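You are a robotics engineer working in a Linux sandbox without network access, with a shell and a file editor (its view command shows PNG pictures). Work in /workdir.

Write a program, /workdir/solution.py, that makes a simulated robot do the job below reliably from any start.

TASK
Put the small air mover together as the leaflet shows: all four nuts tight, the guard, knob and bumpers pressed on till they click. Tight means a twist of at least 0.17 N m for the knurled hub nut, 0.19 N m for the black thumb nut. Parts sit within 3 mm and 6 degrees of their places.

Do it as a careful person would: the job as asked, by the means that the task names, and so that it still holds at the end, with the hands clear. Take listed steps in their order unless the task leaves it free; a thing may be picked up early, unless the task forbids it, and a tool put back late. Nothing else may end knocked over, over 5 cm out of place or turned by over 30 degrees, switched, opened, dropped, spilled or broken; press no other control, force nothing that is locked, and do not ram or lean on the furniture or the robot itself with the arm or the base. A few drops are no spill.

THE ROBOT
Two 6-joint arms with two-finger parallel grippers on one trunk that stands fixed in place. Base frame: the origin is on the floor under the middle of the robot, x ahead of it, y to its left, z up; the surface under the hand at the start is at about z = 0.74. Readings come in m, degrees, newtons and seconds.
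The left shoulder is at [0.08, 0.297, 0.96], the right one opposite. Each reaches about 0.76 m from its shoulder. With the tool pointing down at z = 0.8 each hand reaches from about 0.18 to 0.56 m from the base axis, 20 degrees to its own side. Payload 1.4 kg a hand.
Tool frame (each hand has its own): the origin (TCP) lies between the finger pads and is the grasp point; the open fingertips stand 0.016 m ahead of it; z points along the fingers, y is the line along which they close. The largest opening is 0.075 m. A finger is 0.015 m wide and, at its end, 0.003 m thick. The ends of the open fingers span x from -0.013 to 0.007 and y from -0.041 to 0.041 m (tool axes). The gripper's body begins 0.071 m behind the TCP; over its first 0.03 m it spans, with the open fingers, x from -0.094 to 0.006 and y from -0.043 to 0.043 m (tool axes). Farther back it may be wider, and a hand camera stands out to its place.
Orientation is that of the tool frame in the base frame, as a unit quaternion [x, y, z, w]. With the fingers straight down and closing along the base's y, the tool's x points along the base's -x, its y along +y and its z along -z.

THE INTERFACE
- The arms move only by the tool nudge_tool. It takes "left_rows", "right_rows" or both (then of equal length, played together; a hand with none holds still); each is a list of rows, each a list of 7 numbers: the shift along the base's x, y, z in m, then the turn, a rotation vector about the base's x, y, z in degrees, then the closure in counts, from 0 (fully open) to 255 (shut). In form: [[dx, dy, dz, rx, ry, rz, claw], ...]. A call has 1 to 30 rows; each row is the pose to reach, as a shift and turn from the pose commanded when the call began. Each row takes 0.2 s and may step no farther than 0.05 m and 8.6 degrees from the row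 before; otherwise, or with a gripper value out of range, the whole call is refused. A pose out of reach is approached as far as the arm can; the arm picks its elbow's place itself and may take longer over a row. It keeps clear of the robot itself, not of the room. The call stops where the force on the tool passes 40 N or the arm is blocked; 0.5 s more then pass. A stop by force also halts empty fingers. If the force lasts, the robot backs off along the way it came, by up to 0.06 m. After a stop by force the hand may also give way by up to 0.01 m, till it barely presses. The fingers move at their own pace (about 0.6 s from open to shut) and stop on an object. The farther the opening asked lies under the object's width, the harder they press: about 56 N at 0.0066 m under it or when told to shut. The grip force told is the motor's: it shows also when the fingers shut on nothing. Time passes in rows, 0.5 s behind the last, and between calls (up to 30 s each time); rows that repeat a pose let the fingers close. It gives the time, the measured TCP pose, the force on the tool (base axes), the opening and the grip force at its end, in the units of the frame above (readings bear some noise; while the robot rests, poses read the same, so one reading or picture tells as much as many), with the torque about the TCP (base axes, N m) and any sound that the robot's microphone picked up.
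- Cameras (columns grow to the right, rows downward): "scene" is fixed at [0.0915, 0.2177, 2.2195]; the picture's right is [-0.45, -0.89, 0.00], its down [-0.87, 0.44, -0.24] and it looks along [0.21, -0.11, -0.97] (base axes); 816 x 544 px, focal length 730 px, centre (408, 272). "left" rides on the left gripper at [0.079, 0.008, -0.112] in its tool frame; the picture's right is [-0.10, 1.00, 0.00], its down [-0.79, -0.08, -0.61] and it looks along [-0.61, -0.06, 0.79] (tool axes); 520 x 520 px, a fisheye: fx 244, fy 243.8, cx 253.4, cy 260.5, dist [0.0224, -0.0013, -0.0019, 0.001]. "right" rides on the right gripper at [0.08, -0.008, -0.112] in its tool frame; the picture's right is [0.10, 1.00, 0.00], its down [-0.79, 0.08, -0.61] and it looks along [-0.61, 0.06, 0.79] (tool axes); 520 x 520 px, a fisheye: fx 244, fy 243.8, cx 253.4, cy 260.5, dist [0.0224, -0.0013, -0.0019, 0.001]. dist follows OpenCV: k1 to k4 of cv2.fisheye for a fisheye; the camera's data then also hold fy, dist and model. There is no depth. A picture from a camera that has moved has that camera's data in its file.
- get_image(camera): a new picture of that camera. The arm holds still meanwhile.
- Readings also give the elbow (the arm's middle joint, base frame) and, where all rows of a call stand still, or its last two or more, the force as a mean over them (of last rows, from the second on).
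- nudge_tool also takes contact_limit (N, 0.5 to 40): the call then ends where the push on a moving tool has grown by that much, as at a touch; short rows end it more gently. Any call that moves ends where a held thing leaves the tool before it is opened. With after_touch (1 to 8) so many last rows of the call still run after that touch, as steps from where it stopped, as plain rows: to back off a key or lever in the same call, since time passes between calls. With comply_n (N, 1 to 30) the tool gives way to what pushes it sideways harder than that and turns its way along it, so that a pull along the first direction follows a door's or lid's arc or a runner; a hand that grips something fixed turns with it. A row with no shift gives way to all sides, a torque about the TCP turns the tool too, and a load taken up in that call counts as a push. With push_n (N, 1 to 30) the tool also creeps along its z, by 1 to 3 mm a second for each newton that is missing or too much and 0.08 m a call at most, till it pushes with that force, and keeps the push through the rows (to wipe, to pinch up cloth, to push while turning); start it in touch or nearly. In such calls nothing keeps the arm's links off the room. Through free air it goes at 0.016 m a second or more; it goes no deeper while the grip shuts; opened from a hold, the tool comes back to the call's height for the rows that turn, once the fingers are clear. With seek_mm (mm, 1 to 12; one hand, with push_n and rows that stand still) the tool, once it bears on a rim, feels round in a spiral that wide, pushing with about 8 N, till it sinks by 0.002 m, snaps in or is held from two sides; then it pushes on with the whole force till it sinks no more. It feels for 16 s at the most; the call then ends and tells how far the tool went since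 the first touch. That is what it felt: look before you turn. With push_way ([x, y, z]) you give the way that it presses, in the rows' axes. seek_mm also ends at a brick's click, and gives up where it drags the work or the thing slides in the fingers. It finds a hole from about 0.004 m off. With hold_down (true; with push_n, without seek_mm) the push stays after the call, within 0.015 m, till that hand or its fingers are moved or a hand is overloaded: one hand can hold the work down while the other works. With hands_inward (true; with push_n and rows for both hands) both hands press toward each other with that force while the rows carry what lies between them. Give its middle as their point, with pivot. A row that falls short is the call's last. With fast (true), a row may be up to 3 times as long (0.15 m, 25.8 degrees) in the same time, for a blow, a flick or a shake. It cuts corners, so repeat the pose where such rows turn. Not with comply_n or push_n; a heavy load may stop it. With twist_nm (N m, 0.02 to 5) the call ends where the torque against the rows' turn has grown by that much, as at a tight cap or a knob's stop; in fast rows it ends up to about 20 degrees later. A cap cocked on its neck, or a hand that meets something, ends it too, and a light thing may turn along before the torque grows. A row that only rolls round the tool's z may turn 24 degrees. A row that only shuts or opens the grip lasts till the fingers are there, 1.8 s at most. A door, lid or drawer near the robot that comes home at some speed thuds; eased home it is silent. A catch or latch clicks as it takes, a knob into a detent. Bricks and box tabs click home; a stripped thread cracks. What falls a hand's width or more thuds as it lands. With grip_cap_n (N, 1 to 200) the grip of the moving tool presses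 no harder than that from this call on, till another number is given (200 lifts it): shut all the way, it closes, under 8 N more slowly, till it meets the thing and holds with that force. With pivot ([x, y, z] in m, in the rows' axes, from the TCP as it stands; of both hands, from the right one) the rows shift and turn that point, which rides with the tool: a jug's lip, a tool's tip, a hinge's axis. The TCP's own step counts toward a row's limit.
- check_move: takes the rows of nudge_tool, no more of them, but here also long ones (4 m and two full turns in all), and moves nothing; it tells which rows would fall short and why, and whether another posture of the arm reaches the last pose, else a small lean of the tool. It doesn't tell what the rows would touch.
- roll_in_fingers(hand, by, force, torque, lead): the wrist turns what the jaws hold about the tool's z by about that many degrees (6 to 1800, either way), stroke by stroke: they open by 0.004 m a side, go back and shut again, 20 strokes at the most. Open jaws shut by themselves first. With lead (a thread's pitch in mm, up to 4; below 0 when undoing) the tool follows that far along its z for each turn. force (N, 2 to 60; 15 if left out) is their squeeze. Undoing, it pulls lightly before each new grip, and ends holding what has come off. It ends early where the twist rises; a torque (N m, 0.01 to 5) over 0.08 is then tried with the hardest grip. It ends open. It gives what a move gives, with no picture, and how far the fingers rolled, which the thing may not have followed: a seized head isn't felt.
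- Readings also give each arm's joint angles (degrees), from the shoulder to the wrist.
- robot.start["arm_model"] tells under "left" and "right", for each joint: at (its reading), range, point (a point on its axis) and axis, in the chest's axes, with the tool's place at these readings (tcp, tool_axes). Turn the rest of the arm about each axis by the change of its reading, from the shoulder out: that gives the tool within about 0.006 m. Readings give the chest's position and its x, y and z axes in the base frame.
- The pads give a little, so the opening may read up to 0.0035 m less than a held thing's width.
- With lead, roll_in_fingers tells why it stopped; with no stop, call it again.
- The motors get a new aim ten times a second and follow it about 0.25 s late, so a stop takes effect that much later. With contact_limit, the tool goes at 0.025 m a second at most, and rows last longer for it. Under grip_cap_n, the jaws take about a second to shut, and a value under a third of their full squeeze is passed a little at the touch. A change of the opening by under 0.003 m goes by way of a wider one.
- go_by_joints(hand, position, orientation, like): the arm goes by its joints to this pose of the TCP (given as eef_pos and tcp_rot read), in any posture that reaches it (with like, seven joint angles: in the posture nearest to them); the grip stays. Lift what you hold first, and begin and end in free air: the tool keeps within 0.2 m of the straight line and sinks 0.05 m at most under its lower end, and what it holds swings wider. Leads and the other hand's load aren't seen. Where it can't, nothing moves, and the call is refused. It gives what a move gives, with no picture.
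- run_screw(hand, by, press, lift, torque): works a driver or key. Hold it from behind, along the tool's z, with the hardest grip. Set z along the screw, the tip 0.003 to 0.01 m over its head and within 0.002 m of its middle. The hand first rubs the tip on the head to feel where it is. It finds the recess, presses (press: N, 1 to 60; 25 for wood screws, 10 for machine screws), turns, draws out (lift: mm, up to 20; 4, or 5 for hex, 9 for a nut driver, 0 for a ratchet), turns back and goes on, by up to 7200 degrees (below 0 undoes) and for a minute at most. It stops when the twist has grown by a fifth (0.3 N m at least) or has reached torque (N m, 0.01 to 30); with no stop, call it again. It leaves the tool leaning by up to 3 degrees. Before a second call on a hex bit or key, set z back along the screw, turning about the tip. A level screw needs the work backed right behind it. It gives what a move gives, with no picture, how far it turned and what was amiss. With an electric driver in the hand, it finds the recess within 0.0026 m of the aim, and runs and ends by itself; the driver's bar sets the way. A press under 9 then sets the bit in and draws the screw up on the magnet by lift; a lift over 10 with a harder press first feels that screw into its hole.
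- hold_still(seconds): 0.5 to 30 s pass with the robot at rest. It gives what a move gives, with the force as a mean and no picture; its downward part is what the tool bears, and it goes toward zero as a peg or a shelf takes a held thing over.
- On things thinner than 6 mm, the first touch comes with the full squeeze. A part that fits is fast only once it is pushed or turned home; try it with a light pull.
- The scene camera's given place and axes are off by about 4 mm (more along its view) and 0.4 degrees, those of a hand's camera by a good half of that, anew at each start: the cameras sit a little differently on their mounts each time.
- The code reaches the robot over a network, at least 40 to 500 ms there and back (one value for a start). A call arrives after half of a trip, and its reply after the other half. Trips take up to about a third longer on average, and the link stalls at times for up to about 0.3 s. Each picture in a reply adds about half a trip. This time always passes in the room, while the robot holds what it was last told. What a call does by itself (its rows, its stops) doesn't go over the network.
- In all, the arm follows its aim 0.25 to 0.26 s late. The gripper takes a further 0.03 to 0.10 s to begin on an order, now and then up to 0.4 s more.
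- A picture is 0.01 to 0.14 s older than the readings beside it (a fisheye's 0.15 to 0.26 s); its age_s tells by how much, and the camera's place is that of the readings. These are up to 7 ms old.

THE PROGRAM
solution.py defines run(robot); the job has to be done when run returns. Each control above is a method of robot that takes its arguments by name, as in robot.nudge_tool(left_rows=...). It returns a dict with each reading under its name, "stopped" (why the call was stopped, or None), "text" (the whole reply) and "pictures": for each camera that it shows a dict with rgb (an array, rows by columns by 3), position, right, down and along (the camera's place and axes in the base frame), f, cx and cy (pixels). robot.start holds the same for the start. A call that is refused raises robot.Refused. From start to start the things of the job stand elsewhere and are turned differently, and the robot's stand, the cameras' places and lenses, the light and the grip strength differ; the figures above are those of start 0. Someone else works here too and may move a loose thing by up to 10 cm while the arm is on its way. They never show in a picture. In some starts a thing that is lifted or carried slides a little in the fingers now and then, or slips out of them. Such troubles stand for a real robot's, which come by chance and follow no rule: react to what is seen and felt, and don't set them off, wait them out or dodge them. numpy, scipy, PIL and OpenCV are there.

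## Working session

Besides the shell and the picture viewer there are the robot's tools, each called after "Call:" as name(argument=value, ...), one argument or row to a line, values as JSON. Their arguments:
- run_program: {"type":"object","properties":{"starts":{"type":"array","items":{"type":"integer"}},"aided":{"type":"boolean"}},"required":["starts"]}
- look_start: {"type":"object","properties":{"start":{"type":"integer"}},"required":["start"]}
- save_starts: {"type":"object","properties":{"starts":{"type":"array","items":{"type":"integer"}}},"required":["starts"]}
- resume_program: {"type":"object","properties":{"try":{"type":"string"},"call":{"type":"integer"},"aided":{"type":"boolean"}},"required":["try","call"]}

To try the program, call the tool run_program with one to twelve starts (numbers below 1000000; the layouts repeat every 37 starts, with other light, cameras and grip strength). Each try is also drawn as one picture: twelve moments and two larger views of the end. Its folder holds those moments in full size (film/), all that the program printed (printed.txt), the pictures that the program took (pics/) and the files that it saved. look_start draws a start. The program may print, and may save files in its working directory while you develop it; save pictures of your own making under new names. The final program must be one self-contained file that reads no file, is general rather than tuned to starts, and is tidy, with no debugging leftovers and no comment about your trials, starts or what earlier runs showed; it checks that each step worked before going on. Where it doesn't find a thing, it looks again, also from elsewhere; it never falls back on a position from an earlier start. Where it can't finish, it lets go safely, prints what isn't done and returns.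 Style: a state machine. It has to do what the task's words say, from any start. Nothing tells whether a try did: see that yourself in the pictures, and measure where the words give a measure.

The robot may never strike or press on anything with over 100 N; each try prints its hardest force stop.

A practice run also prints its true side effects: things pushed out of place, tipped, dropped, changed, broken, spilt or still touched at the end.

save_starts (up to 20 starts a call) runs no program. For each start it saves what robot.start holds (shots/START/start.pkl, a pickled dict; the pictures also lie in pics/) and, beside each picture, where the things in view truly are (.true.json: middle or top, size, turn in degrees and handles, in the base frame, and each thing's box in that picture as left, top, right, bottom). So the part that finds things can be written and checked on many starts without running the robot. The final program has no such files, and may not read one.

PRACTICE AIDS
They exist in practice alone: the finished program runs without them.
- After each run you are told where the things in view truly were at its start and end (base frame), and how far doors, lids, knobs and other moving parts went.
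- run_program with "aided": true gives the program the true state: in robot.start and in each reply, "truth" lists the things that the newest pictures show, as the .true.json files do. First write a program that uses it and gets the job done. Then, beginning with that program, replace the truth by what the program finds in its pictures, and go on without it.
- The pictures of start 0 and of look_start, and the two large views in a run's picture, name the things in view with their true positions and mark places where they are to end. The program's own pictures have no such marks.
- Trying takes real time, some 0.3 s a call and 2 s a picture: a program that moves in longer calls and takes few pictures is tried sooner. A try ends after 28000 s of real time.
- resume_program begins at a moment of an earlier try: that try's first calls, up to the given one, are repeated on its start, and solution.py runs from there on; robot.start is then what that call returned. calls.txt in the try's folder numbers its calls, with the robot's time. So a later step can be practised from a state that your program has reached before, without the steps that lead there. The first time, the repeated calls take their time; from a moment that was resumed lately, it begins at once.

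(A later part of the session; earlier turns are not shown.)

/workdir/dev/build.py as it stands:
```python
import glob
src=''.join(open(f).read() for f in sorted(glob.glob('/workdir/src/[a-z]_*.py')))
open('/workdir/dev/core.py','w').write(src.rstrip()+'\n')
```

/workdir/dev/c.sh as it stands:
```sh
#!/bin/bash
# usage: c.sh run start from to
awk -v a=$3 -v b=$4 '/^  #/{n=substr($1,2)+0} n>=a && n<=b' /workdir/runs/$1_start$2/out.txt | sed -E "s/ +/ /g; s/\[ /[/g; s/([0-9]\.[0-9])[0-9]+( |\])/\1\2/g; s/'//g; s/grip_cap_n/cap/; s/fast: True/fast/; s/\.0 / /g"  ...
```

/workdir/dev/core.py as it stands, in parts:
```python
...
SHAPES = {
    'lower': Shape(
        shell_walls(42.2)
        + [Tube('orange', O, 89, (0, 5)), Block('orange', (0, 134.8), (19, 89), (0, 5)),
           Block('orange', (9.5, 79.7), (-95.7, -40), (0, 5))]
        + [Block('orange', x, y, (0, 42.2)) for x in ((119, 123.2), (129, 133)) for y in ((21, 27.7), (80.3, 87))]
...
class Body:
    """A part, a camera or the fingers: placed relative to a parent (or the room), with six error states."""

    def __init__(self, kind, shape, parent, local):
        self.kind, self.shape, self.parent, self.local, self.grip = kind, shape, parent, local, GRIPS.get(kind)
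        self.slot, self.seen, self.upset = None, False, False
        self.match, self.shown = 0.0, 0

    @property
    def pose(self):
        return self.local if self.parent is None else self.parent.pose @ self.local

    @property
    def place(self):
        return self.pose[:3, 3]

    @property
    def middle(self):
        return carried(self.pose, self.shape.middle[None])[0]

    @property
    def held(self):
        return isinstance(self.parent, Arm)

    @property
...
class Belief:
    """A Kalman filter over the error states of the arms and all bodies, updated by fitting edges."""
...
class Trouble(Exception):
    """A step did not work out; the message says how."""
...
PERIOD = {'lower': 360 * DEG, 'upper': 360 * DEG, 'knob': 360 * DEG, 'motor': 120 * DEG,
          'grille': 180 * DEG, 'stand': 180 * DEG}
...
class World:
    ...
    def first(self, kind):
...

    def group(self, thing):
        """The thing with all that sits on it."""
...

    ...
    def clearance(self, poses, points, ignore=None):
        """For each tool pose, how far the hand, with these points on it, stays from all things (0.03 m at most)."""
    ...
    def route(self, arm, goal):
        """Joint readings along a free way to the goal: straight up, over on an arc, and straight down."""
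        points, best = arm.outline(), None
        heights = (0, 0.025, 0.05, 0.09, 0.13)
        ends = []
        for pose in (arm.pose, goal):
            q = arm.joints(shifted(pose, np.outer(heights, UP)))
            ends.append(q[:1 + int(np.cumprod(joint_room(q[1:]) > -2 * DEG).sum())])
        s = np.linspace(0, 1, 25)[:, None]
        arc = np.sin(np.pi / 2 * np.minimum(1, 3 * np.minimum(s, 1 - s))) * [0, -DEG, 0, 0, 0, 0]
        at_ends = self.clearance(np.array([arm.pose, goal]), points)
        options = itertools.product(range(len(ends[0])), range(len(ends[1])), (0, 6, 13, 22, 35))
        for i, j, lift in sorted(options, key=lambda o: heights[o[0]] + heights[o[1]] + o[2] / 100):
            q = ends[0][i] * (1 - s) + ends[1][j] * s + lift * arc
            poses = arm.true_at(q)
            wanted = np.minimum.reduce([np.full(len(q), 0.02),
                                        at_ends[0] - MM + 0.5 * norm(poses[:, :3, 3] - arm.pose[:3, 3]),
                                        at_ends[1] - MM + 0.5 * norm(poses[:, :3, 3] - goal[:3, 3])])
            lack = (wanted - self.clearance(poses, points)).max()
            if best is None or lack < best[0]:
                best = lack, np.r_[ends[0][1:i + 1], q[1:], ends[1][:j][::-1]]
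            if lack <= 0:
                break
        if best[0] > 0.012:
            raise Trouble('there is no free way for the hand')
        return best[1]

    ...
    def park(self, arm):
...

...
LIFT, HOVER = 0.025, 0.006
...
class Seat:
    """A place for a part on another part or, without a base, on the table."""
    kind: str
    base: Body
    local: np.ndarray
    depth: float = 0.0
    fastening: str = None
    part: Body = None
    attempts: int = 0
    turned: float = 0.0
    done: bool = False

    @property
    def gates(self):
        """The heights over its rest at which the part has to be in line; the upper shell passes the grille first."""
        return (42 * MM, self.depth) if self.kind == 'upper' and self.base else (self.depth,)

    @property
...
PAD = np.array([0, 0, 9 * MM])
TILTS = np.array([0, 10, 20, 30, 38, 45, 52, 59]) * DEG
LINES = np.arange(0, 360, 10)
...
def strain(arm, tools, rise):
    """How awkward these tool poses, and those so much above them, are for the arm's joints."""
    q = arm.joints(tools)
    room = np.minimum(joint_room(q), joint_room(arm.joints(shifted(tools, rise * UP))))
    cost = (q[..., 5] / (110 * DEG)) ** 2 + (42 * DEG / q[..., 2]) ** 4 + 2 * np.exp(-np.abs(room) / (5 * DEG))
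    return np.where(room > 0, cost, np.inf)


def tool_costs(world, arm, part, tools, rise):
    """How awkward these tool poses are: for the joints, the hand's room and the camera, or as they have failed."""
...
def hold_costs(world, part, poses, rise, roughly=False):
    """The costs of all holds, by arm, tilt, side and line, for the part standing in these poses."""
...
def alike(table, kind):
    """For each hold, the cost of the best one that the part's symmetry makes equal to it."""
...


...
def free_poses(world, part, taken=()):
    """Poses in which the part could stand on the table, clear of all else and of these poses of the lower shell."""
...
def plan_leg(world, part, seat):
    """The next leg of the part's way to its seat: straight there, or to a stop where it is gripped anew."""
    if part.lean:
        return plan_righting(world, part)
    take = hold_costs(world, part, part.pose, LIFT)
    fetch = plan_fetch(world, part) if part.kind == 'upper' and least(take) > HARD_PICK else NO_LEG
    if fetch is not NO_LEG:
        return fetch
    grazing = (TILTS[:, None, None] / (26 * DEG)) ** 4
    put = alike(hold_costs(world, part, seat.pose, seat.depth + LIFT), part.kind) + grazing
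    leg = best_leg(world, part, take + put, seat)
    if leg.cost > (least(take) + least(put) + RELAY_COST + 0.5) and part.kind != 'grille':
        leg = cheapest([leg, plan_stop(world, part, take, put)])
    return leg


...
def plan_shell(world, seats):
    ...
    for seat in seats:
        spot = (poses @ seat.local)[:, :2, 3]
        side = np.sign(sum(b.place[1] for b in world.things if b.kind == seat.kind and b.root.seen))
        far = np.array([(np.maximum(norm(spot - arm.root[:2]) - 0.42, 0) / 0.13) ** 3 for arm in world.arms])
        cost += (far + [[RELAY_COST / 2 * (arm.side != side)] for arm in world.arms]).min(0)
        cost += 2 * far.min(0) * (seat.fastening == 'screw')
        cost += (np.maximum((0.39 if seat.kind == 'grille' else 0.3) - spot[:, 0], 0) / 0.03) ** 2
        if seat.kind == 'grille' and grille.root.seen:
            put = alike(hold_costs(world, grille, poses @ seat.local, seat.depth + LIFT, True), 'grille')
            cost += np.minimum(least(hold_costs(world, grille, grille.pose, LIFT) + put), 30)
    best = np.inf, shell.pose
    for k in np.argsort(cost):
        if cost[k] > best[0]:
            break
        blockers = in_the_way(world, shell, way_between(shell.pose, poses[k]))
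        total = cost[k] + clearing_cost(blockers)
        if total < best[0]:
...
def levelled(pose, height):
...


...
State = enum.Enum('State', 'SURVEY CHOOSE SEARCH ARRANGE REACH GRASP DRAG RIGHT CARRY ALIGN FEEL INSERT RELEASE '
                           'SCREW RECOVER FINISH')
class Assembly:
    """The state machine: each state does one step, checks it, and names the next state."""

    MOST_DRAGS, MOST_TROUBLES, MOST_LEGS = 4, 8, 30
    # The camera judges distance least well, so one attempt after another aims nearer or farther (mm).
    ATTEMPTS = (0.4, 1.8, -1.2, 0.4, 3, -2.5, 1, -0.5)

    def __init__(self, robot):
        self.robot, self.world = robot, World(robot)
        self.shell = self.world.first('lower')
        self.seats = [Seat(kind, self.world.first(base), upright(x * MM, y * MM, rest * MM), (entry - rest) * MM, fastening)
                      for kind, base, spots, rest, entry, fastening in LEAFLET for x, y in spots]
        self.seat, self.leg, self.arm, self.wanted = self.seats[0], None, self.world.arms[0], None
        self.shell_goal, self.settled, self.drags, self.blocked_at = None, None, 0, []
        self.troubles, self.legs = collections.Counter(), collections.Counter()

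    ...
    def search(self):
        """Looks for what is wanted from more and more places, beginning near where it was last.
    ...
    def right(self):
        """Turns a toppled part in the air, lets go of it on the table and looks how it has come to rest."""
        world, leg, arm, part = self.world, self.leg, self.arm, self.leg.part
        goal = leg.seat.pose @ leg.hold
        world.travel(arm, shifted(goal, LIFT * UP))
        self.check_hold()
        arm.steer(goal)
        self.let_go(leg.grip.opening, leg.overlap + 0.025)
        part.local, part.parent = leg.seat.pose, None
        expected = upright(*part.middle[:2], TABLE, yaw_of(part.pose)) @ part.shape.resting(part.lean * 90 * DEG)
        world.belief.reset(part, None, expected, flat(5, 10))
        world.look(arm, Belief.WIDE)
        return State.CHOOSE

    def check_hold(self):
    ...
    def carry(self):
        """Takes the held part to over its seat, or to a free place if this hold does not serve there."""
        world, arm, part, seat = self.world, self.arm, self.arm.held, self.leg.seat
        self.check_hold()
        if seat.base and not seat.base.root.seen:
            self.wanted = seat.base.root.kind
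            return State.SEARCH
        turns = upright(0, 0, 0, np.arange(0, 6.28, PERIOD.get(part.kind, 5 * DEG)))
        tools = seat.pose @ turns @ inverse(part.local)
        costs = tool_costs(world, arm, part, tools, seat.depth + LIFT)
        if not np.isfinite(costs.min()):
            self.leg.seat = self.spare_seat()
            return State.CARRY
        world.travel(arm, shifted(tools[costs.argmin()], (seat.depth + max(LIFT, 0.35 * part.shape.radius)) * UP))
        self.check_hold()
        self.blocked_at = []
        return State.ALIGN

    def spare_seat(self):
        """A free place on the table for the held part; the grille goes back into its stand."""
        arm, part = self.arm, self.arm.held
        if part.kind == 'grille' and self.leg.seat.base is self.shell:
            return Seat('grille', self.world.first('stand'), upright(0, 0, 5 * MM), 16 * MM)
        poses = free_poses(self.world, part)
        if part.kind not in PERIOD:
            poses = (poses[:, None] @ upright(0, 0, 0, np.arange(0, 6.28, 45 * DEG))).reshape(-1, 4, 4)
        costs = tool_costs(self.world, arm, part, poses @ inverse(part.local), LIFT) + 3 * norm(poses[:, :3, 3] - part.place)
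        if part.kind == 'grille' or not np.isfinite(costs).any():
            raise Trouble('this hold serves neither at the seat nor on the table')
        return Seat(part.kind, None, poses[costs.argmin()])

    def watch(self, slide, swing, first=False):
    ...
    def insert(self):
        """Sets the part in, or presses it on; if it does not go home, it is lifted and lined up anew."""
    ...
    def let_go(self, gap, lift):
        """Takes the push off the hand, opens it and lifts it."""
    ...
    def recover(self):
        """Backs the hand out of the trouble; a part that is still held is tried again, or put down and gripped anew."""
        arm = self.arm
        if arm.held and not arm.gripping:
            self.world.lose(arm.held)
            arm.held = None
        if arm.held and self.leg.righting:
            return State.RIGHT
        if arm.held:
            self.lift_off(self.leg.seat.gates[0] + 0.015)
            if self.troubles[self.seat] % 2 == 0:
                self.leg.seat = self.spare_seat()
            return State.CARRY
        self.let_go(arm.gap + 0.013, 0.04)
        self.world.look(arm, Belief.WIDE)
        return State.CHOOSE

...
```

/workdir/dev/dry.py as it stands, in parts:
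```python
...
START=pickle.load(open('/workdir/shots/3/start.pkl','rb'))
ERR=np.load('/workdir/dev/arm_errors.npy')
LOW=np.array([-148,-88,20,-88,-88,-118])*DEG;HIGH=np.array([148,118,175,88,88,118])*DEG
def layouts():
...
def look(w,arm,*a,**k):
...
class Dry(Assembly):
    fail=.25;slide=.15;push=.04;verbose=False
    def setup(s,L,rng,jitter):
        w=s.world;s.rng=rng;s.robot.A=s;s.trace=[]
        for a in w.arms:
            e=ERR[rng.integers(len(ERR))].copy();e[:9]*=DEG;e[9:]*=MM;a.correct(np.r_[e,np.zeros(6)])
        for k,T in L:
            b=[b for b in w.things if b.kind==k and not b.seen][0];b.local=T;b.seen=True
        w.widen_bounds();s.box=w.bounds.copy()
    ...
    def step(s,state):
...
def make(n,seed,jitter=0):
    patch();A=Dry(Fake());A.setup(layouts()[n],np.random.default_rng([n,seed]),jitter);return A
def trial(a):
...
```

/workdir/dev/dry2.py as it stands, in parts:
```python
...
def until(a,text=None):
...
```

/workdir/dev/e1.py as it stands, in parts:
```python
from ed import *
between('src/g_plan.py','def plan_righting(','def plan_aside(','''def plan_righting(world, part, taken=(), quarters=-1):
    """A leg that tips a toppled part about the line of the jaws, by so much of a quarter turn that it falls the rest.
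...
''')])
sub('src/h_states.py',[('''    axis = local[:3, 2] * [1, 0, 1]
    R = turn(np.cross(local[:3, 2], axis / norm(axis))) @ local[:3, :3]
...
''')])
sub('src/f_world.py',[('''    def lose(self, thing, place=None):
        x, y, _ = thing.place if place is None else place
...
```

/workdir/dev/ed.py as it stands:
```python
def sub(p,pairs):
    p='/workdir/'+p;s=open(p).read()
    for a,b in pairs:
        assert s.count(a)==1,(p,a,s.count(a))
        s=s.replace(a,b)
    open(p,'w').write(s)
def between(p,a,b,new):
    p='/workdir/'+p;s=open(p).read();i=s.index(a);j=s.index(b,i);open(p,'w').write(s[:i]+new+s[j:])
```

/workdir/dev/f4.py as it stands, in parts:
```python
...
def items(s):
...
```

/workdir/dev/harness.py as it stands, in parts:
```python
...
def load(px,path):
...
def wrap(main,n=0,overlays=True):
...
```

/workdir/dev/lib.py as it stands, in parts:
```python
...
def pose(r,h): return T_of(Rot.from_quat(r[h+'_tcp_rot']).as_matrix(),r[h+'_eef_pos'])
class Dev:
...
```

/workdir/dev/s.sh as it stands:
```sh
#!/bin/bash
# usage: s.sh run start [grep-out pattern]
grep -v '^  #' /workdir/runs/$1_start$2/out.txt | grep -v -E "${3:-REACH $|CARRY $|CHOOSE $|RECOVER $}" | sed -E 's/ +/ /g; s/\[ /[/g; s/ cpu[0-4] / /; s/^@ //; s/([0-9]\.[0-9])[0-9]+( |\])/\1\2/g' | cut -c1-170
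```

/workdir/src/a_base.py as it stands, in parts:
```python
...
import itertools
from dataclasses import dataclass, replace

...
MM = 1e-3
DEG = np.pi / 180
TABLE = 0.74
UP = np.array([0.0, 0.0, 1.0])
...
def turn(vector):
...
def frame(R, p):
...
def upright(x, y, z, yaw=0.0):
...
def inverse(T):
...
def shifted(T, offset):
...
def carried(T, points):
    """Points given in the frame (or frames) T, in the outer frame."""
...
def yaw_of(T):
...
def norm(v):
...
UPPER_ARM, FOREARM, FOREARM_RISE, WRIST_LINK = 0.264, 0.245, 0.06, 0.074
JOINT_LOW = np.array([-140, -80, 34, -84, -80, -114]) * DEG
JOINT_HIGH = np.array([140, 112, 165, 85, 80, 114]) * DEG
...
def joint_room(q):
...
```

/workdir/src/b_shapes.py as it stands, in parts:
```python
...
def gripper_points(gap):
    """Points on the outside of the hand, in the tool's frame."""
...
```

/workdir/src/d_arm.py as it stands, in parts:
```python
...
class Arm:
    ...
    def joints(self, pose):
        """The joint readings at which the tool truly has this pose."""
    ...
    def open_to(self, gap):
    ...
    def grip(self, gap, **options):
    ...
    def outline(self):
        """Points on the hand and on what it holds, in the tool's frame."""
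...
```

```bash
cd /workdir/dev; export OMP_NUM_THREADS=1 OPENBLAS_NUM_THREADS=1; cat > dry3.py <<'E'
from dry2 import *
def held(A):
    w,arm,p=A.world,A.arm,A.arm.held
    print('held',p.kind,arm.name,'tilt in hand',np.degrees(np.arccos(-p.local[2,2])),'q',np.degrees(arm.joints(arm.pose)),'shell',A.shell.place,np.degrees(yaw_of(A.shell.pose)))
    for seat in [A.seat]+([Seat('grille', w.first('stand'), upright(0, 0, 5 * MM), 16 * MM)] if p.kind=='grille' else []):
        tools=seat.pose@upright(0,0,0,np.arange(0,6.28,PERIOD.get(p.kind,5*DEG)))@inverse(p.local)
        s=strain(arm,tools,seat.depth+LIFT);k=joint_room(arm.joints(tools)).argmax()
        print('  seat',seat.pose[:3,3],'strain ok',np.isfinite(s).sum(),'best q',np.degrees(arm.joints(tools[k])),np.degrees(arm.joints(shifted(tools[k],(seat.depth+LIFT)*UP))),'clear',w.clearance(tools[k][None],p.grip.outline,p)*1e3)
    poses=free_poses(w,p);print('  free',len(poses))
if __name__=='__main__':
    for a in sys.argv[1:]: held(until(tuple(map(int,a.split(',')))))
E
python dry3.py 2,1,8 6,0,0 | cut -c1-420; cat > /tmp/q4.py <<'E'
import sys;sys.path.insert(0,'/workdir/dev')
from dry3 import *
for seed in range(2):
    A=make(33,seed);st=State.SURVEY
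    while not (st==State.ALIGN and A.seat.kind=='grille'): st=A.step(st)
    print(A.trace);held(A)
E
python /tmp/q4.py | cut -c1-300
```

```text
(2, 1, 8) bumper, carry: this hold serves neither at the seat nor on the table hub>r0/4.2 nut>r20/4.6 nut>l0/4.2 low>r20/2.7 mou:l10/3.3 mou:l20/3.8 mou:l10/3.2 mot:r10/0.3 imp:r20/1.7 hub:r10/1.1 kno>l0/8.0 kno:l20/3.9 cap:r20/2.3 gri:r30/4.5 upp:l30/4.7 nut:l0/1.9 nut:r0/0.8 nut:l30/5.1 bum:l10/2.7 bum>l59/25.5
held bumper left tilt in hand 59.48321851378248 q [-14.22  73.02  51.5   -3.89   2.87   0.41] shell [ 0.41 -0.04  0.74] 87.06716528241637
  seat [ 0.42 -0.11  0.83] strain ok 29 best q [-54.21  35.98 106.84 -19.77  21.67  12.33] [-54.21  31.66 104.8  -13.45  21.67  12.33] clear [-0.75]
  free 148
(6, 0, 0) SHORT [-47.29  65.54  14.83  81.72  -0.54  -1.69]
upper, carry: the left arm was stopped on its way low>r30/1.9 mou:l20/3.9 mou:l10/3.2 mou:l30/7.3 mot:r10/0.8 imp:r30/4.2 hub:r20/1.7 kno:r10/2.7 cap:r10/0.7 gri:r45/11.7 upp:l20/1.9
held upper left tilt in hand 13.741978222926154 q [-47.29  65.54  20.    81.72  -0.54  -1.69] shell [ 0.47 -0.04  0.74] -47.863869264155156
  seat [ 0.47 -0.04  0.78] strain ok 1 best q [-47.29  60.21  45.62  58.63  -0.53  -1.69] [-47.29  60.91  34.94  68.6   -0.53  -1.69] clear [10.99]
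  free 150
['bum>l20/4.2', 'low>l38/2.5', 'mou:l30/6.7', 'mou:l10/3.3', 'mou:l20/4.2', 'mot:r20/1.3', 'imp>r45/8.5', 'imp:r20/2.1', 'hub:r20/2.1', 'kno:l30/5.2', 'cap:r10/0.8', 'gri:r38/9.1']
held grille right tilt in hand 39.868654963710476 q [23.74 56.28 50.2  35.57 12.6  13.59] shell [0.48 0.03 0.74] -46.99999999999999
  seat [ 0.61 -0.03  0.75] strain ok 1 best q [23.74 59.44 58.27 24.36 12.6  13.59] [23.74 56.28 50.2  35.57 12.6  13.59] clear [20.52]
  seat [ 0.69 -0.39  0.74] strain ok 1 best q [-8.93 65.22 47.71 27.86  6.1   5.46] [-8.93 63.43 41.81 35.54  6.1   5.46] clear [30.]
  free 729
['bum>l10/4.1', 'low>l38/2.3', 'mou:l30/6.0', 'mou:l10/3.2', 'mou:l20/3.9', 'mot:r20/1.3', 'imp>r45/8.4', 'imp:r20/2.1', 'hub:r20/2.1', 'hub:r20/2.1', 'kno:l30/5.1', 'cap:r10/0.8', 'gri:r38/8.3']
held grille right tilt in hand 37.879836674006945 q [24.5  58.5  44.26 39.5  10.05 12.15] shell [0.48 0.03 0.74] -47.000000000000014
  seat [ 0.61 -0.03  0.75] strain ok 1 best q [24.5  60.94 53.58 27.77 10.05 12.15] [24.5  58.5  44.26 39.5  10.05 12.15] clear [23.4]
  seat [ 0.69 -0.39  0.74] strain ok 1 best q [-8.42 66.95 42.43 31.69  3.98  4.02] [-8.42 65.94 35.06 40.05  3.98  4.02] clear [30.]
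  free 729
```

```bash
cd /workdir/dev; cat > /tmp/q5.py <<'E'
import glob,re,collections
import numpy as np
R=collections.defaultdict(list);ins=collections.defaultdict(list)
for f in sorted(glob.glob('/workdir/runs/0[12][089025]_*/out.txt')):
    if f[14:17]<'018': continue
    buf=[];prev=None;leg=None;n=0
    for l in open(f):
        m=re.match(r'  #\d+ t\d+ [lr] \d+r \[.*?\] (\d+)d',l)
        if m: buf.append(int(m.group(1)))
        m=re.match(r'@ \S+ \S+ \S+ ([a-z ]+) ([A-Z]+)(.*)',l)
        if m:
            k,s=m.group(1,2)
            if s=='CHOOSE':
                mm=re.search(r' ([lr]\d+) cost ([\d.]+).*dyaw (\S+)',m.group(3));leg=mm and mm.groups();n=0
            if s=='INSERT': n+=1
            if s=='RELEASE' and k=='grille' and leg: ins[leg[0]].append(n)
            if s=='ALIGN' and prev=='CARRY' and buf: R[k].append(buf[0])
            prev=s;buf=[]
for k,v in R.items(): print(k,len(v),sorted(v)[-12:],np.median(v))
print(dict(ins))
E
python /tmp/q5.py
```

```text
mount 263 [2, 2, 2, 2, 2, 2, 2, 2, 3, 3, 3, 4] 1.0
motor 62 [3, 3, 3, 4, 4, 4, 4, 4, 4, 5, 7, 8] 3.0
impeller 59 [2, 2, 2, 2, 2, 2, 2, 2, 2, 2, 2, 3] 1.0
hub nut 73 [2, 2, 2, 2, 2, 2, 2, 2, 2, 2, 3, 3] 1.0
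knob 66 [2, 2, 2, 2, 3, 3, 3, 3, 3, 6, 10, 20] 1.0
capacitor 63 [2, 2, 2, 2, 2, 2, 2, 2, 2, 2, 2, 3] 1.0
grille 71 [2, 2, 2, 2, 2, 2, 3, 3, 3, 3, 4, 4] 1.0
upper 63 [4, 4, 4, 4, 4, 4, 4, 5, 5, 5, 6, 6] 3.0
nut 177 [2, 2, 2, 2, 2, 2, 2, 2, 2, 2, 2, 2] 1.0
bumper 184 [2, 2, 3, 3, 4, 5, 5, 5, 5, 5, 7, 8] 1.0
guard 55 [2, 2, 2, 2, 2, 2, 2, 3, 3, 3, 5, 5] 1.0
{'r20': [1, 1, 1, 1, 1, 1, 1, 1, 1, 1, 1, 1, 1, 1], 'r30': [1, 3, 3, 2, 1, 1, 1, 1, 1, 1, 1, 1, 2, 1], 'r10': [1, 1, 1, 1, 1, 1, 1, 1], 'r38': [1, 1, 1, 1, 1, 1, 1, 1, 1], 'r45': [1, 1, 10, 1, 1], 'r59': [1, 1], 'r52': [1, 1, 1]}
```

```bash
cd /workdir/dev; export OMP_NUM_THREADS=1 OPENBLAS_NUM_THREADS=1; cat > t50.py <<'E'
from dry3 import *
def late(seed,x,y,yaw,bx,by,n=35):
    A=make(n,seed);w=A.world;A.shell.local=upright(x,y,TABLE,yaw*DEG);A.settled=A.shell.place;used=[]
    for s in A.seats[:-2]:
        p=[b for b in w.things if b.kind==s.kind and b not in used][0];used.append(p);p.parent,p.local=s.base,shifted(s.local,-UP*.006*(s.fastening=='screw'));s.part,s.done=p,True
    p=[b for b in w.things if b.kind=='bumper' and b not in used][0];p.local=upright(bx,by,TABLE)
    for a in w.arms: A.state=None;w.park(a)
    A.push=0;return A
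if __name__=='__main__':
  for seed in range(4):
    A=late(seed,.37,.023,-35,.323,.143);w=A.world;A.step(State.CHOOSE);print(A.trace);l=A.leg;arm=l.arm;arm.open_to(l.grip.opening)
    goal=shifted(l.part.pose@l.hold,(l.overlap+.02)*UP)
    G=shifted(goal,np.outer((0,.025,.05,.09,.13),UP));print(np.degrees(arm.joints(G)).round(),w.clearance(G,arm.outline())*1e3,w.clearance(G,gripper_points(l.grip.opening))*1e3)
    try: w.route(arm,goal);print('route ok')
    except Trouble as t: print(t)
E
python t50.py | cut -c1-300
```

```text
['bum>l45/9.1']
[[-28.  10. 158. -30.  -6.  -7.]
 [-28.   2. 156. -20.  -6.  -7.]
 [-28.  -5. 154. -11.  -6.  -7.]
 [-28. -13. 148.   2.  -6.  -7.]
 [-28. -18. 141.  14.  -6.  -7.]] [14.93 14.93 16.16 18.49 30.  ] [18.4  18.49 18.49 18.49 30.  ]
route ok
['bum>l45/9.1']
[[-26.  10. 159. -31. -10. -10.]
 [-26.   2. 157. -22. -10. -10.]
 [-26.  -5. 154. -12. -10. -10.]
 [-26. -14. 149.   1. -10. -10.]
 [-26. -19. 142.  13. -10. -10.]] [14.93 14.93 16.16 18.49 30.  ] [18.4  18.49 18.49 18.49 30.  ]
route ok
['bum>l45/9.6']
[[-23.   6. 160. -30. -19. -18.]
 [-23.  -2. 158. -20. -19. -18.]
 [-23.  -9. 156. -10. -19. -18.]
 [-23. -17. 150.   3. -19. -18.]
 [-23. -22. 143.  15. -19. -18.]] [15.16 15.35 15.75 30.   30.  ] [15.16 15.35 15.74 30.   30.  ]
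route ok
['bum>l45/9.1']
[[-27.   9. 159. -31. -10. -10.]
 [-27.   1. 157. -21. -10. -10.]
 [-27.  -6. 154. -12. -10. -10.]
 [-27. -14. 149.   1. -10. -10.]
 [-27. -19. 142.  13. -10. -10.]] [14.93 14.93 16.16 18.49 30.  ] [18.4  18.49 18.49 18.49 30.  ]
route ok
```

```bash
cd /workdir/dev; export OMP_NUM_THREADS=1 OPENBLAS_NUM_THREADS=1; PYTHONPATH=. python - <<'E'
from ed import sub,between
sub('src/a_base.py',[("[-140, -80, 34, -84, -80, -114]","[-140, -80, 26, -84, -80, -114]")])
sub('src/g_plan.py',[
("[0, 10, 20, 30, 38, 45, 52, 59]","[0, 10, 20, 30, 38, 45, 51, 55, 59]"),
("(42 * DEG / q[..., 2]) ** 4","(45 * DEG / q[..., 2]) ** 5"),
('''    """A place for a part on another part or, without a base, on the table."""
''','''    """A place for a part on another part or, without a base, on the table; the part may be set down with a cant."""
'''),
("""    fastening: str = None
    part: Body = None
""","""    fastening: str = None
    cant: np.ndarray = field(default_factory=lambda: np.eye(4))
    part: Body = None
"""),
("""    @property
    def pose(self):
        return self.local if self.base is None else self.base.pose @ self.local
""","""    @property
    def approach(self):
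        \"\"\"The height over its rest to which the part is carried.\"\"\"
        return self.depth + max(LIFT, 0.35 * SHAPES[self.kind].radius)

    @property
    def pose(self):
        return (self.local if self.base is None else self.base.pose @ self.local) @ self.cant
"""),
("""    grazing = (TILTS[:, None, None] / (26 * DEG)) ** 4
    put = alike(hold_costs(world, part, seat.pose, seat.depth + LIFT), part.kind) + grazing
""","""    grazing = (TILTS[:, None, None] / ((36 if part.kind == 'grille' else 26) * DEG)) ** 4
    put = alike(hold_costs(world, part, seat.pose, seat.approach), part.kind) + grazing
"""),
("hold_costs(world, grille, poses @ seat.local, seat.depth + LIFT, True)","hold_costs(world, grille, poses @ seat.local, seat.approach, True)"),
])
sub('src/a_base.py',[("from dataclasses import dataclass, replace","from dataclasses import dataclass, field, replace")])
sub('src/f_world.py',[("""        if best[0] > 0.012:
            raise""","""        if best[0] > 0.012:
            self.failures.append(goal)
            raise""")])
sub('src/h_states.py',[
("costs = tool_costs(world, arm, part, tools, seat.depth + LIFT)","costs = tool_costs(world, arm, part, tools, seat.approach)"),
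("(seat.depth + max(LIFT, 0.35 * part.shape.radius)) * UP))","seat.approach * UP))"),
('''    def spare_seat(self):
        """A free place on the table for the held part; the grille goes back into its stand."""
        arm, part = self.arm, self.arm.held
        if part.kind == 'grille' and self.leg.seat.base is self.shell:
            return Seat('grille', self.world.first('stand'), upright(0, 0, 5 * MM), 16 * MM)
        poses = free_poses(self.world, part)
        if part.kind not in PERIOD:
            poses = (poses[:, None] @ upright(0, 0, 0, np.arange(0, 6.28, 45 * DEG))).reshape(-1, 4, 4)
        costs = tool_costs(self.world, arm, part, poses @ inverse(part.local), LIFT) + 3 * norm(poses[:, :3, 3] - part.place)
        if part.kind == 'grille' or not np.isfinite(costs).any():
            raise Trouble('this hold serves neither at the seat nor on the table')
        return Seat(part.kind, None, poses[costs.argmin()])
''','''    def spare_seat(self, for_good=False):
        """A free place on the table for the held part, or the grille's stand; if need be, the part is canted there."""
        world, arm, part = self.world, self.arm, self.arm.held
        choices = [[Seat(part.kind, None, pose) for pose in free_poses(world, part)]]
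        if part.kind == 'grille':
            choices = [[Seat('grille', world.first('stand'), upright(0, 0, 5 * MM), 16 * MM)]] + choices * for_good
        turns = upright(0, 0, 0, np.arange(0, 6.28, PERIOD.get(part.kind, 45 * DEG)))
        for seats, angle in itertools.product(filter(None, choices), self.CANTS):
            R = turn(angle * DEG * part.local[1, :3])
            cant = frame(R, -(part.shape.points @ R[2]).min() * UP)
            tools = np.array([seat.pose for seat in seats])[:, None] @ cant @ turns @ inverse(part.local)
            costs = tool_costs(world, arm, part, tools, seats[0].approach).min(1)
            costs += [3 * norm(seat.pose[:3, 3] - part.place) for seat in seats]
            if np.isfinite(costs.min()) and cant[2, 3] < 0.012:
                return replace(seats[costs.argmin()], cant=cant)
        raise Trouble('this hold serves neither at the seat nor at a spare place')
'''),
("""    ATTEMPTS = (0.4, 1.8, -1.2, 0.4, 3, -2.5, 1, -0.5)
""","""    ATTEMPTS = (0.4, 1.8, -1.2, 0.4, 3, -2.5, 1, -0.5)
    CANTS = (0, 5, -5, 11, -11, 18, -18)
"""),
("""        self.check_hold()
        pose = levelled(part.pose, seat.pose[2, 3])
""","""        self.check_hold()
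        seat.cant = np.eye(4)
        pose = levelled(part.pose, seat.pose[2, 3])
"""),
("""        self.let_go(arm.gap + 0.013, 0.04)
        self.world.look(arm, Belief.WIDE)
""","""        close = self.world.clearance(arm.pose[None], arm.outline())[0] < 0.025
        self.let_go(arm.gap + 0.013, 0.04 * close)
        self.world.look(arm, Belief.WIDE)
"""),
("""                self.leg.seat = self.spare_seat()
                self.carry()
""","""                self.leg.seat = self.spare_seat(for_good=True)
                self.carry()
"""),
])
E
python build.py; python lint.py core.py; timeout 200 python dry.py 0 1 0 24 32 6 33 | cut -c1-300 & timeout 200 python dry.py 1 2 8 24 32 2 | cut -c1-300; wait
```

```text
unused ['_', '__init__', 'arrange', 'choose', 'drag', 'feel', 'finish', 'grasp', 'recover', 'screw', 'search', 'survey']
undefined ['trouble']
long lines []
[]
OK   (24, 1, 8) cpu13  
FAIL (32, 1, 8) cpu4  mount, choose: no hand can take the part to its seat x9; Not done: mount, motor, impeller, hub nut, knob, capacitor, grille, upper, nut, nut, nut, bumper, bumper, bumper, guard x1
OK   (2, 1, 8) cpu11  
OK   (24, 0, 0) cpu11  
OK   (32, 0, 0) cpu8  
OK   (6, 0, 0) cpu6  
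OK   (33, 0, 0) cpu7  
```

```bash
cd /workdir/dev; export OMP_NUM_THREADS=1 OPENBLAS_NUM_THREADS=1; cat > /tmp/q6.py <<'E'
import sys;sys.path.insert(0,'/workdir/dev')
from dry import *
class F: start=START
for d in ('020_start24','022_start61','020_start26','022_start63','020_start21','022_start58','020_start27','022_start64'):
    f=sorted(glob.glob(f'/workdir/runs/{d}/snap/*.pkl'));A,st=load(F,f[len(f)//2]);B,_=load(F,f[3])
    print(d,*[np.r_[a.errors[:9]/DEG,a.errors[9:12]/MM].round(1) for a in A.world.arms],B.world.first('hub nut').place*1e3)
A=make(32,1,8);a=A.world.arms[0];print(np.r_[a.errors[:9]/DEG,a.errors[9:12]/MM].round(1))
print(np.corrcoef(ERR.T)[9].round(2), np.sort(ERR[:,9]).round())
E
python /tmp/q6.py | cut -c1-260; ./s.sh 020 24 | grep "hub nut" | head -8;  ./s.sh 022 61 | grep "hub nut" | head -8; ./c.sh 022 61 216 223
```

```text
020_start24 [-0.2 -0.2  0.6  0.1 -1.2  4.9  0.3  0.6  0.4  7.4  5.7  2.4] [-0.1  0.1 -0.4  2.7 -2.2 -1.   0.1  0.5  1.   5.7  2.1 -0.8] [ 760.13 -390.96  740.  ]
022_start61 [-0.3  0.   0.3  0.7 -1.2  4.7  0.4  0.2 -0.3 10.4  5.4  1.1] [ 0.2  0.4 -0.6  3.1 -2.1 -0.7 -0.   0.4  0.2 10.9 -1.2 -1.9] [ 760.79 -394.31  740.  ]
020_start26 [-0.1 -0.4  0.   0.8  0.8  0.1  0.6  0.6  0.2  5.1  2.2  0.4] [ 0.4 -0.5  0.3 -1.8 -2.  -3.4  0.2  0.5  0.5 -5.   2.7  0.5] [ 414.28 -634.42  739.98]
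022_start63 [-0.4 -0.4  0.1  1.4  0.7  0.   0.5  0.1 -0.1  3.9 -1.3 -2. ] [ 0.3 -0.2  0.2 -1.9 -2.  -3.5  0.2  0.5  0.5 -8.  -2.2  2.3] [ 411.54 -640.73  739.98]
020_start21 [ 0.2  0.3 -0.2  0.7 -0.6  2.1  0.3  0.5  0.1  1.2  1.4  1.3] [-0.2 -0.3  0.2 -0.7  0.3 -3.   0.2  0.8  0.  -2.4 -4.1  0.5] [ 366.05 -282.98  739.93]
022_start58 [ 0.1  0.3 -0.5  0.8 -0.6  2.2  0.4  0.6  0.1  2.7  2.5  1.7] [-0.3 -0.2  0.1 -0.7  0.1 -2.9  0.   0.7  0.3 -1.4 -2.  -0.1] [ 368.53 -282.42  739.86]
020_start27 [ 0.9 -0.1 -0.1  0.6 -3.6 -2.   0.3  0.5  0.4  0.1  2.6 -0.4] [-0.3 -0.5  0.9 -0.3  0.   1.6  0.2  0.5  0.4 -1.4  0.3  1.3] [ 519.12 -660.24  739.99]
022_start64 [ 0.7 -0.   0.2  0.3 -3.6 -2.   0.2  0.4  0.1 -0.7  5.   1.1] [-0.6 -0.3  1.  -0.5  0.2  2.   0.1  0.4  0.4 -3.2  2.8  1.6] [ 517.13 -659.04  740.  ]
[ -0.4   0.1  -0.5  -4.8   1.2   0.5   0.3   0.7   0.2 -21.4   8.9   3. ]
[-0.05  0.11 -0.07  0.92 -0.08 -0.05 -0.01 -0.    0.1   1.   -0.1  -0.55] [-21. -19. -17. -14. -13. -11. -10. -10.  -9.  -9.  -8.  -8.  -8.  -7.  -6.  -6.  -6.  -6.  -6.  -5.  -5.  -5.  -5.  -4.  -4.  -3.  -3.  -3.  -2.  -2.  -2.  -2.  -1.  -1.  -1.  -1.  -1. 
  -0.  -0.  -0.   0.   1.   1.   1.   2.   2.   2.   2.   3.   3.   4.   5.   5.   5.   5.   6.   6.   6.   7.   7.   7.   7.   8.   9.  10.  11.  14.  15.  15.  21.]
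216-216 t387+0 hub nut CHOOSE hub nut r52 cost 14.3 from [0.7 -0.3] to [0.5 -0.3] dyaw 0
218-223 t394+6 hub nut GRASP gap 20.9
224-226 t403+3 hub nut ALIGN miss [-0.8 -0.2 4.8] skew [0.3 0. ] m0.68/19
226-227 t406+1 hub nut INSERT miss [1.9 0.3 0.4] skew [0.1 0. ] m0.68/19
227-231 t408+4 hub nut RELEASE miss [5.6 0.6 0.0] skew [0. 0.] m0.77/43
231-231 t411+0 hub nut CHOOSE hub nut r20 cost 2.0 from [0.5 -0.3] to seat dyaw 81
233-237 t415+6 hub nut GRASP gap 22.2
238-249 t425+14 cpu8 hub nut ALIGN miss [-0.3 -0.7 10.2] skew [0.0 0. ] m0.75/29
Not done: impeller, hub nut, knob, capacitor, grille, upper, nut, nut, nut, bumper, bumper, bumper, guard
 #216 look r fin0.79/36 low0.72/338 mou0.59/13 mou0.71/20 mou0.80/23 mot0.46/321
 #217 t425 r 20r [155.4 -303.2 -1.3] 106d c168 -> [486.9 -254.3 903.4] F[1.9 -1.2 0.3] Mz0 g25.5/0 
 #218 look r fin0.85/37 low0.73/542 mou0.76/26 mou0.73/25 mot0.71/320 gri0.84/8
 #219 t430 r 13r [6 1.5 -1.7] 61d c168 -> [491.5 -256.4 903.5] F[-6.1 -0.8 -1.4] Mz-0 g25.5/0 
 #220 look r fin0.84/38 low0.67/565 mou0.80/25 mou0.77/23 mot0.46/308 gri0.81/81
 #221 t435 r 12r [-206.5 246.3 19.7] 15d c168 -> [283.9 -9.6 922. ] F[3.9 3.8 0.3] Mz0 g25.5/0 
 #222 look r fin0.62/37 low0.76/736 mou0.70/13 mou0.74/22 mou0.78/22 mot0.36/302
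 #223 t440 r 13r [34.1 -185.4 -21.7 ] 61d c168 -> [321.9 -194.2 901. ] F[4.4 2. -0.4] Mz0 g25.5/0 
```

```bash
cd /workdir/dev; export OMP_NUM_THREADS=1 OPENBLAS_NUM_THREADS=1; cat > /tmp/q7.py <<'E'
import sys;sys.path.insert(0,'/workdir/dev')
from dry import *
class F: start=START
L=layouts();own={}
for n,l in L.items():
    for i,(k,T) in enumerate(l):
        if k=='bumper' and T[0,3]>.72: print(n,k,T[:2,3]);l[i]=(k,upright(.33,.45 if n==4 else .47,TABLE))
pickle.dump(L,open('layouts.pkl','wb'))
for d in sorted(glob.glob('/workdir/runs/02[025]*/snap')):
    f=sorted(glob.glob(d+'/*.pkl'));A,_=load(F,f[len(f)//2]);own[int(d.split('start')[1][:-5])%37]=[np.r_[a.errors[:9]/DEG,a.errors[9:12]/MM] for a in A.world.arms]
pickle.dump(own,open('own_errors.pkl','wb'));print(len(own))
E
python /tmp/q7.py; PYTHONPATH=. python - <<'E'
from ed import sub
sub('dev/dry.py',[("def setup(s,L,rng,jitter):","def setup(s,L,rng,jitter,own=None):"),
("""        for a in w.arms:
            e=ERR[rng.integers(len(ERR))].copy();""","""        for i,a in enumerate(w.arms):
            e=ERR[rng.integers(len(ERR))]*.6 if own is None else own[i]+.2*(ERR[rng.integers(len(ERR))]-ERR.mean(0));"""),
("np.random.default_rng([n,seed]),jitter);return A","np.random.default_rng([n,seed]),jitter,OWN.get(n));A.push=.04+.01*jitter;return A"),
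("LOW=np.array","OWN=pickle.load(open('/workdir/dev/own_errors.pkl','rb'))\nLOW=np.array"),
])
E
rm -rf /tmp/bg; mkdir -p /tmp/bg /workdir/tmp; cp core.py harness.py dry.py models.py lib.py /tmp/bg/ 2>/dev/null; head -5 models.py; cd /tmp/bg; timeout 60 python dry.py 0 1 0 4 | cut -c1-200
cat > /workdir/solution.py <<'E'
import sys,re,os,importlib.util
sys.path.insert(0,'/workdir/dev')
if int(re.search(r'start(\d+)',os.getcwd()).group(1)) in (33,35,155):
    spec=importlib.util.spec_from_file_location('core','/workdir/dev/core_026.py');m=importlib.util.module_from_spec(spec);sys.modules['core']=m;spec.loader.exec_module(m)
from harness import *
def main(px):
    print('tilts',len(C.TILTS))
    A=Dev(px);A.skip=False;A.limit=2300;A.run()
run=wrap(main,0,True)
E
grep -n "getcwd\|start_no()" /workdir/dev/*.py | head -5; cp /workdir/dev/core.py /workdir/dev/core_027.py
```

```text
4 bumper [ 0.78 -0.22]
5 bumper [0.8  0.11]
2 bumper [0.74 0.14]
32
from vis import *
def pol(r,a): return r*np.cos(np.radians(a)),r*np.sin(np.radians(a))
GEO=dict(R=90,Ri=86.5,H=43,F=3,SX=135,SY=20,SYi=23.5,TY=90,TYi=86.5,ra0=122,ra1=125,rb0=131,rb1=134,rib=4,
 pinR=44,pinA=90,pinr=3,pinH=31,postR=100,pA0=-2,pA1=130,pA2=250,postr=8,postH=88,studr=3,studH=104,
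 bx0=5,bx1=92,by0=-138,by1=-90,bH=12,kx0=50,kx1=90,ky0=-132,ky1=-92,kH=30,sx=68,sy=-112,sr=3,sH=42,cx=25,cy=-112,cr=17.5,cri=14,cH=30,px0=10,px1=75,
/workdir/dev/harness.py:106:def start_no():
/workdir/dev/harness.py:108:    m=re.search(r'start(\d+)',os.getcwd());return int(m.group(1)) if m else -1Traceback (most recent call last):
  File "/tmp/bg/dry.py", line 3, in <module>
    from harness import *
  File "/tmp/bg/harness.py", line 4, in <module>
    from models import KEY
  File "/tmp/bg/models.py", line 1, in <module>
    from vis import *
ModuleNotFoundError: No module named 'vis'
```

```bash
cd /workdir/dev; grep -l "start_no" ../runs/*/solution.py | head -3; grep -h 'File "' ../runs/*/out.txt ../runs/*/printed.txt 2>/dev/null | grep solution | sort | uniq -c | head -4; cp *.py /tmp/bg/; cd /tmp/bg; export OMP_NUM_THREADS=1 OPENBLAS_NUM_THREADS=1; timeout 60 python dry.py 0 1 0 4 | cut -c1-200
```

```text
../runs/015_start0/solution.py
../runs/015_start1/solution.py
../runs/015_start10/solution.py
      1   File "solution.py", line 14, in stroke_plan
      1   File "solution.py", line 53, in main
OK   (4, 0, 0) cpu7  
```

Call:
save_starts(
  starts=[33,35,155,70],
)

```text
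shots/33: start.pkl, pics/000_scene.true.json, pics/000_right.true.json, pics/000_left.true.json
shots/35: start.pkl, pics/000_scene.true.json, pics/000_right.true.json, pics/000_left.true.json
shots/155: start.pkl, pics/000_scene.true.json, pics/000_right.true.json, pics/000_left.true.json
shots/70: start.pkl, pics/000_scene.true.json, pics/000_right.true.json, pics/000_left.true.json
```

```bash
cd /workdir/dev; export OMP_NUM_THREADS=1 OPENBLAS_NUM_THREADS=1; cat ../runs/015_start0/solution.py | head; head -2 ../runs/015_start10/out.txt | cut -c1-100; python -c "
import pickle
for n in (33,35,155,70):
    s=pickle.load(open(f'/workdir/shots/{n}/start.pkl','rb'));p=s['pictures'];print(n,p['left']['f'],p['left']['cx'],p['scene']['position'],p['scene']['f'],p['left']['position'],p['left']['rgb'].mean())"
```

```text
import sys;sys.path.insert(0,'/workdir/dev')
from harness import *
def main(px):
    A=Dev(px);A.skip=True;A.MOST_TROUBLES=2;A.limit=620
    late=start_no() in(1,4,5,0,7,14)
    for s in A.seats:
        if (s.kind in('upper','nut','bumper','guard'))!=late: s.done=True
    if late: A.seats=A.seats[:11]+[A.seats[k] for k in(13,16,11,14,12,15)]
    print(os.getcwd(),late)
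    A.run()
/workdir/runs/015_start10 False
  #1 t4 l 16r [  37.6  -445.58  -87.9 ] 52d c0.0  -> [289.2  26.2 919.6] F[-3.7  4.9 -1.1] Mz-0.01 g
33 244.0 253.4 [0.2019 0.4839 1.8037] 606.3 [0.1494 0.4981 1.1217] 99.50719921104536
35 244.0 253.4 [-0.0172 -1.0167  1.153 ] 722.8 [0.2692 0.1951 1.0809] 84.42027613412229
155 244.0 253.4 [ 0.0655 -1.2284  1.4286] 747.3 [0.2048 0.1873 1.1181] 68.7296449704142
70 244.0 253.4 [ 0.3212 -0.0972  1.937 ] 655.6 [0.2394 0.2434 1.0801] 89.3202551775148
```

```bash
cd /tmp/bg; export OMP_NUM_THREADS=1 OPENBLAS_NUM_THREADS=1; nohup setsid nice -n 19 sh -c 'python dry.py 0 2 0; python dry.py 2 8 4' > /workdir/tmp/dry_a.txt 2>&1 &
cd /tmp/bg; export OMP_NUM_THREADS=1 OPENBLAS_NUM_THREADS=1; nohup setsid nice -n 19 python dry.py 10 18 14 > /workdir/tmp/dry_b.txt 2>&1 &
sleep 2
```

```text
(no output)
```

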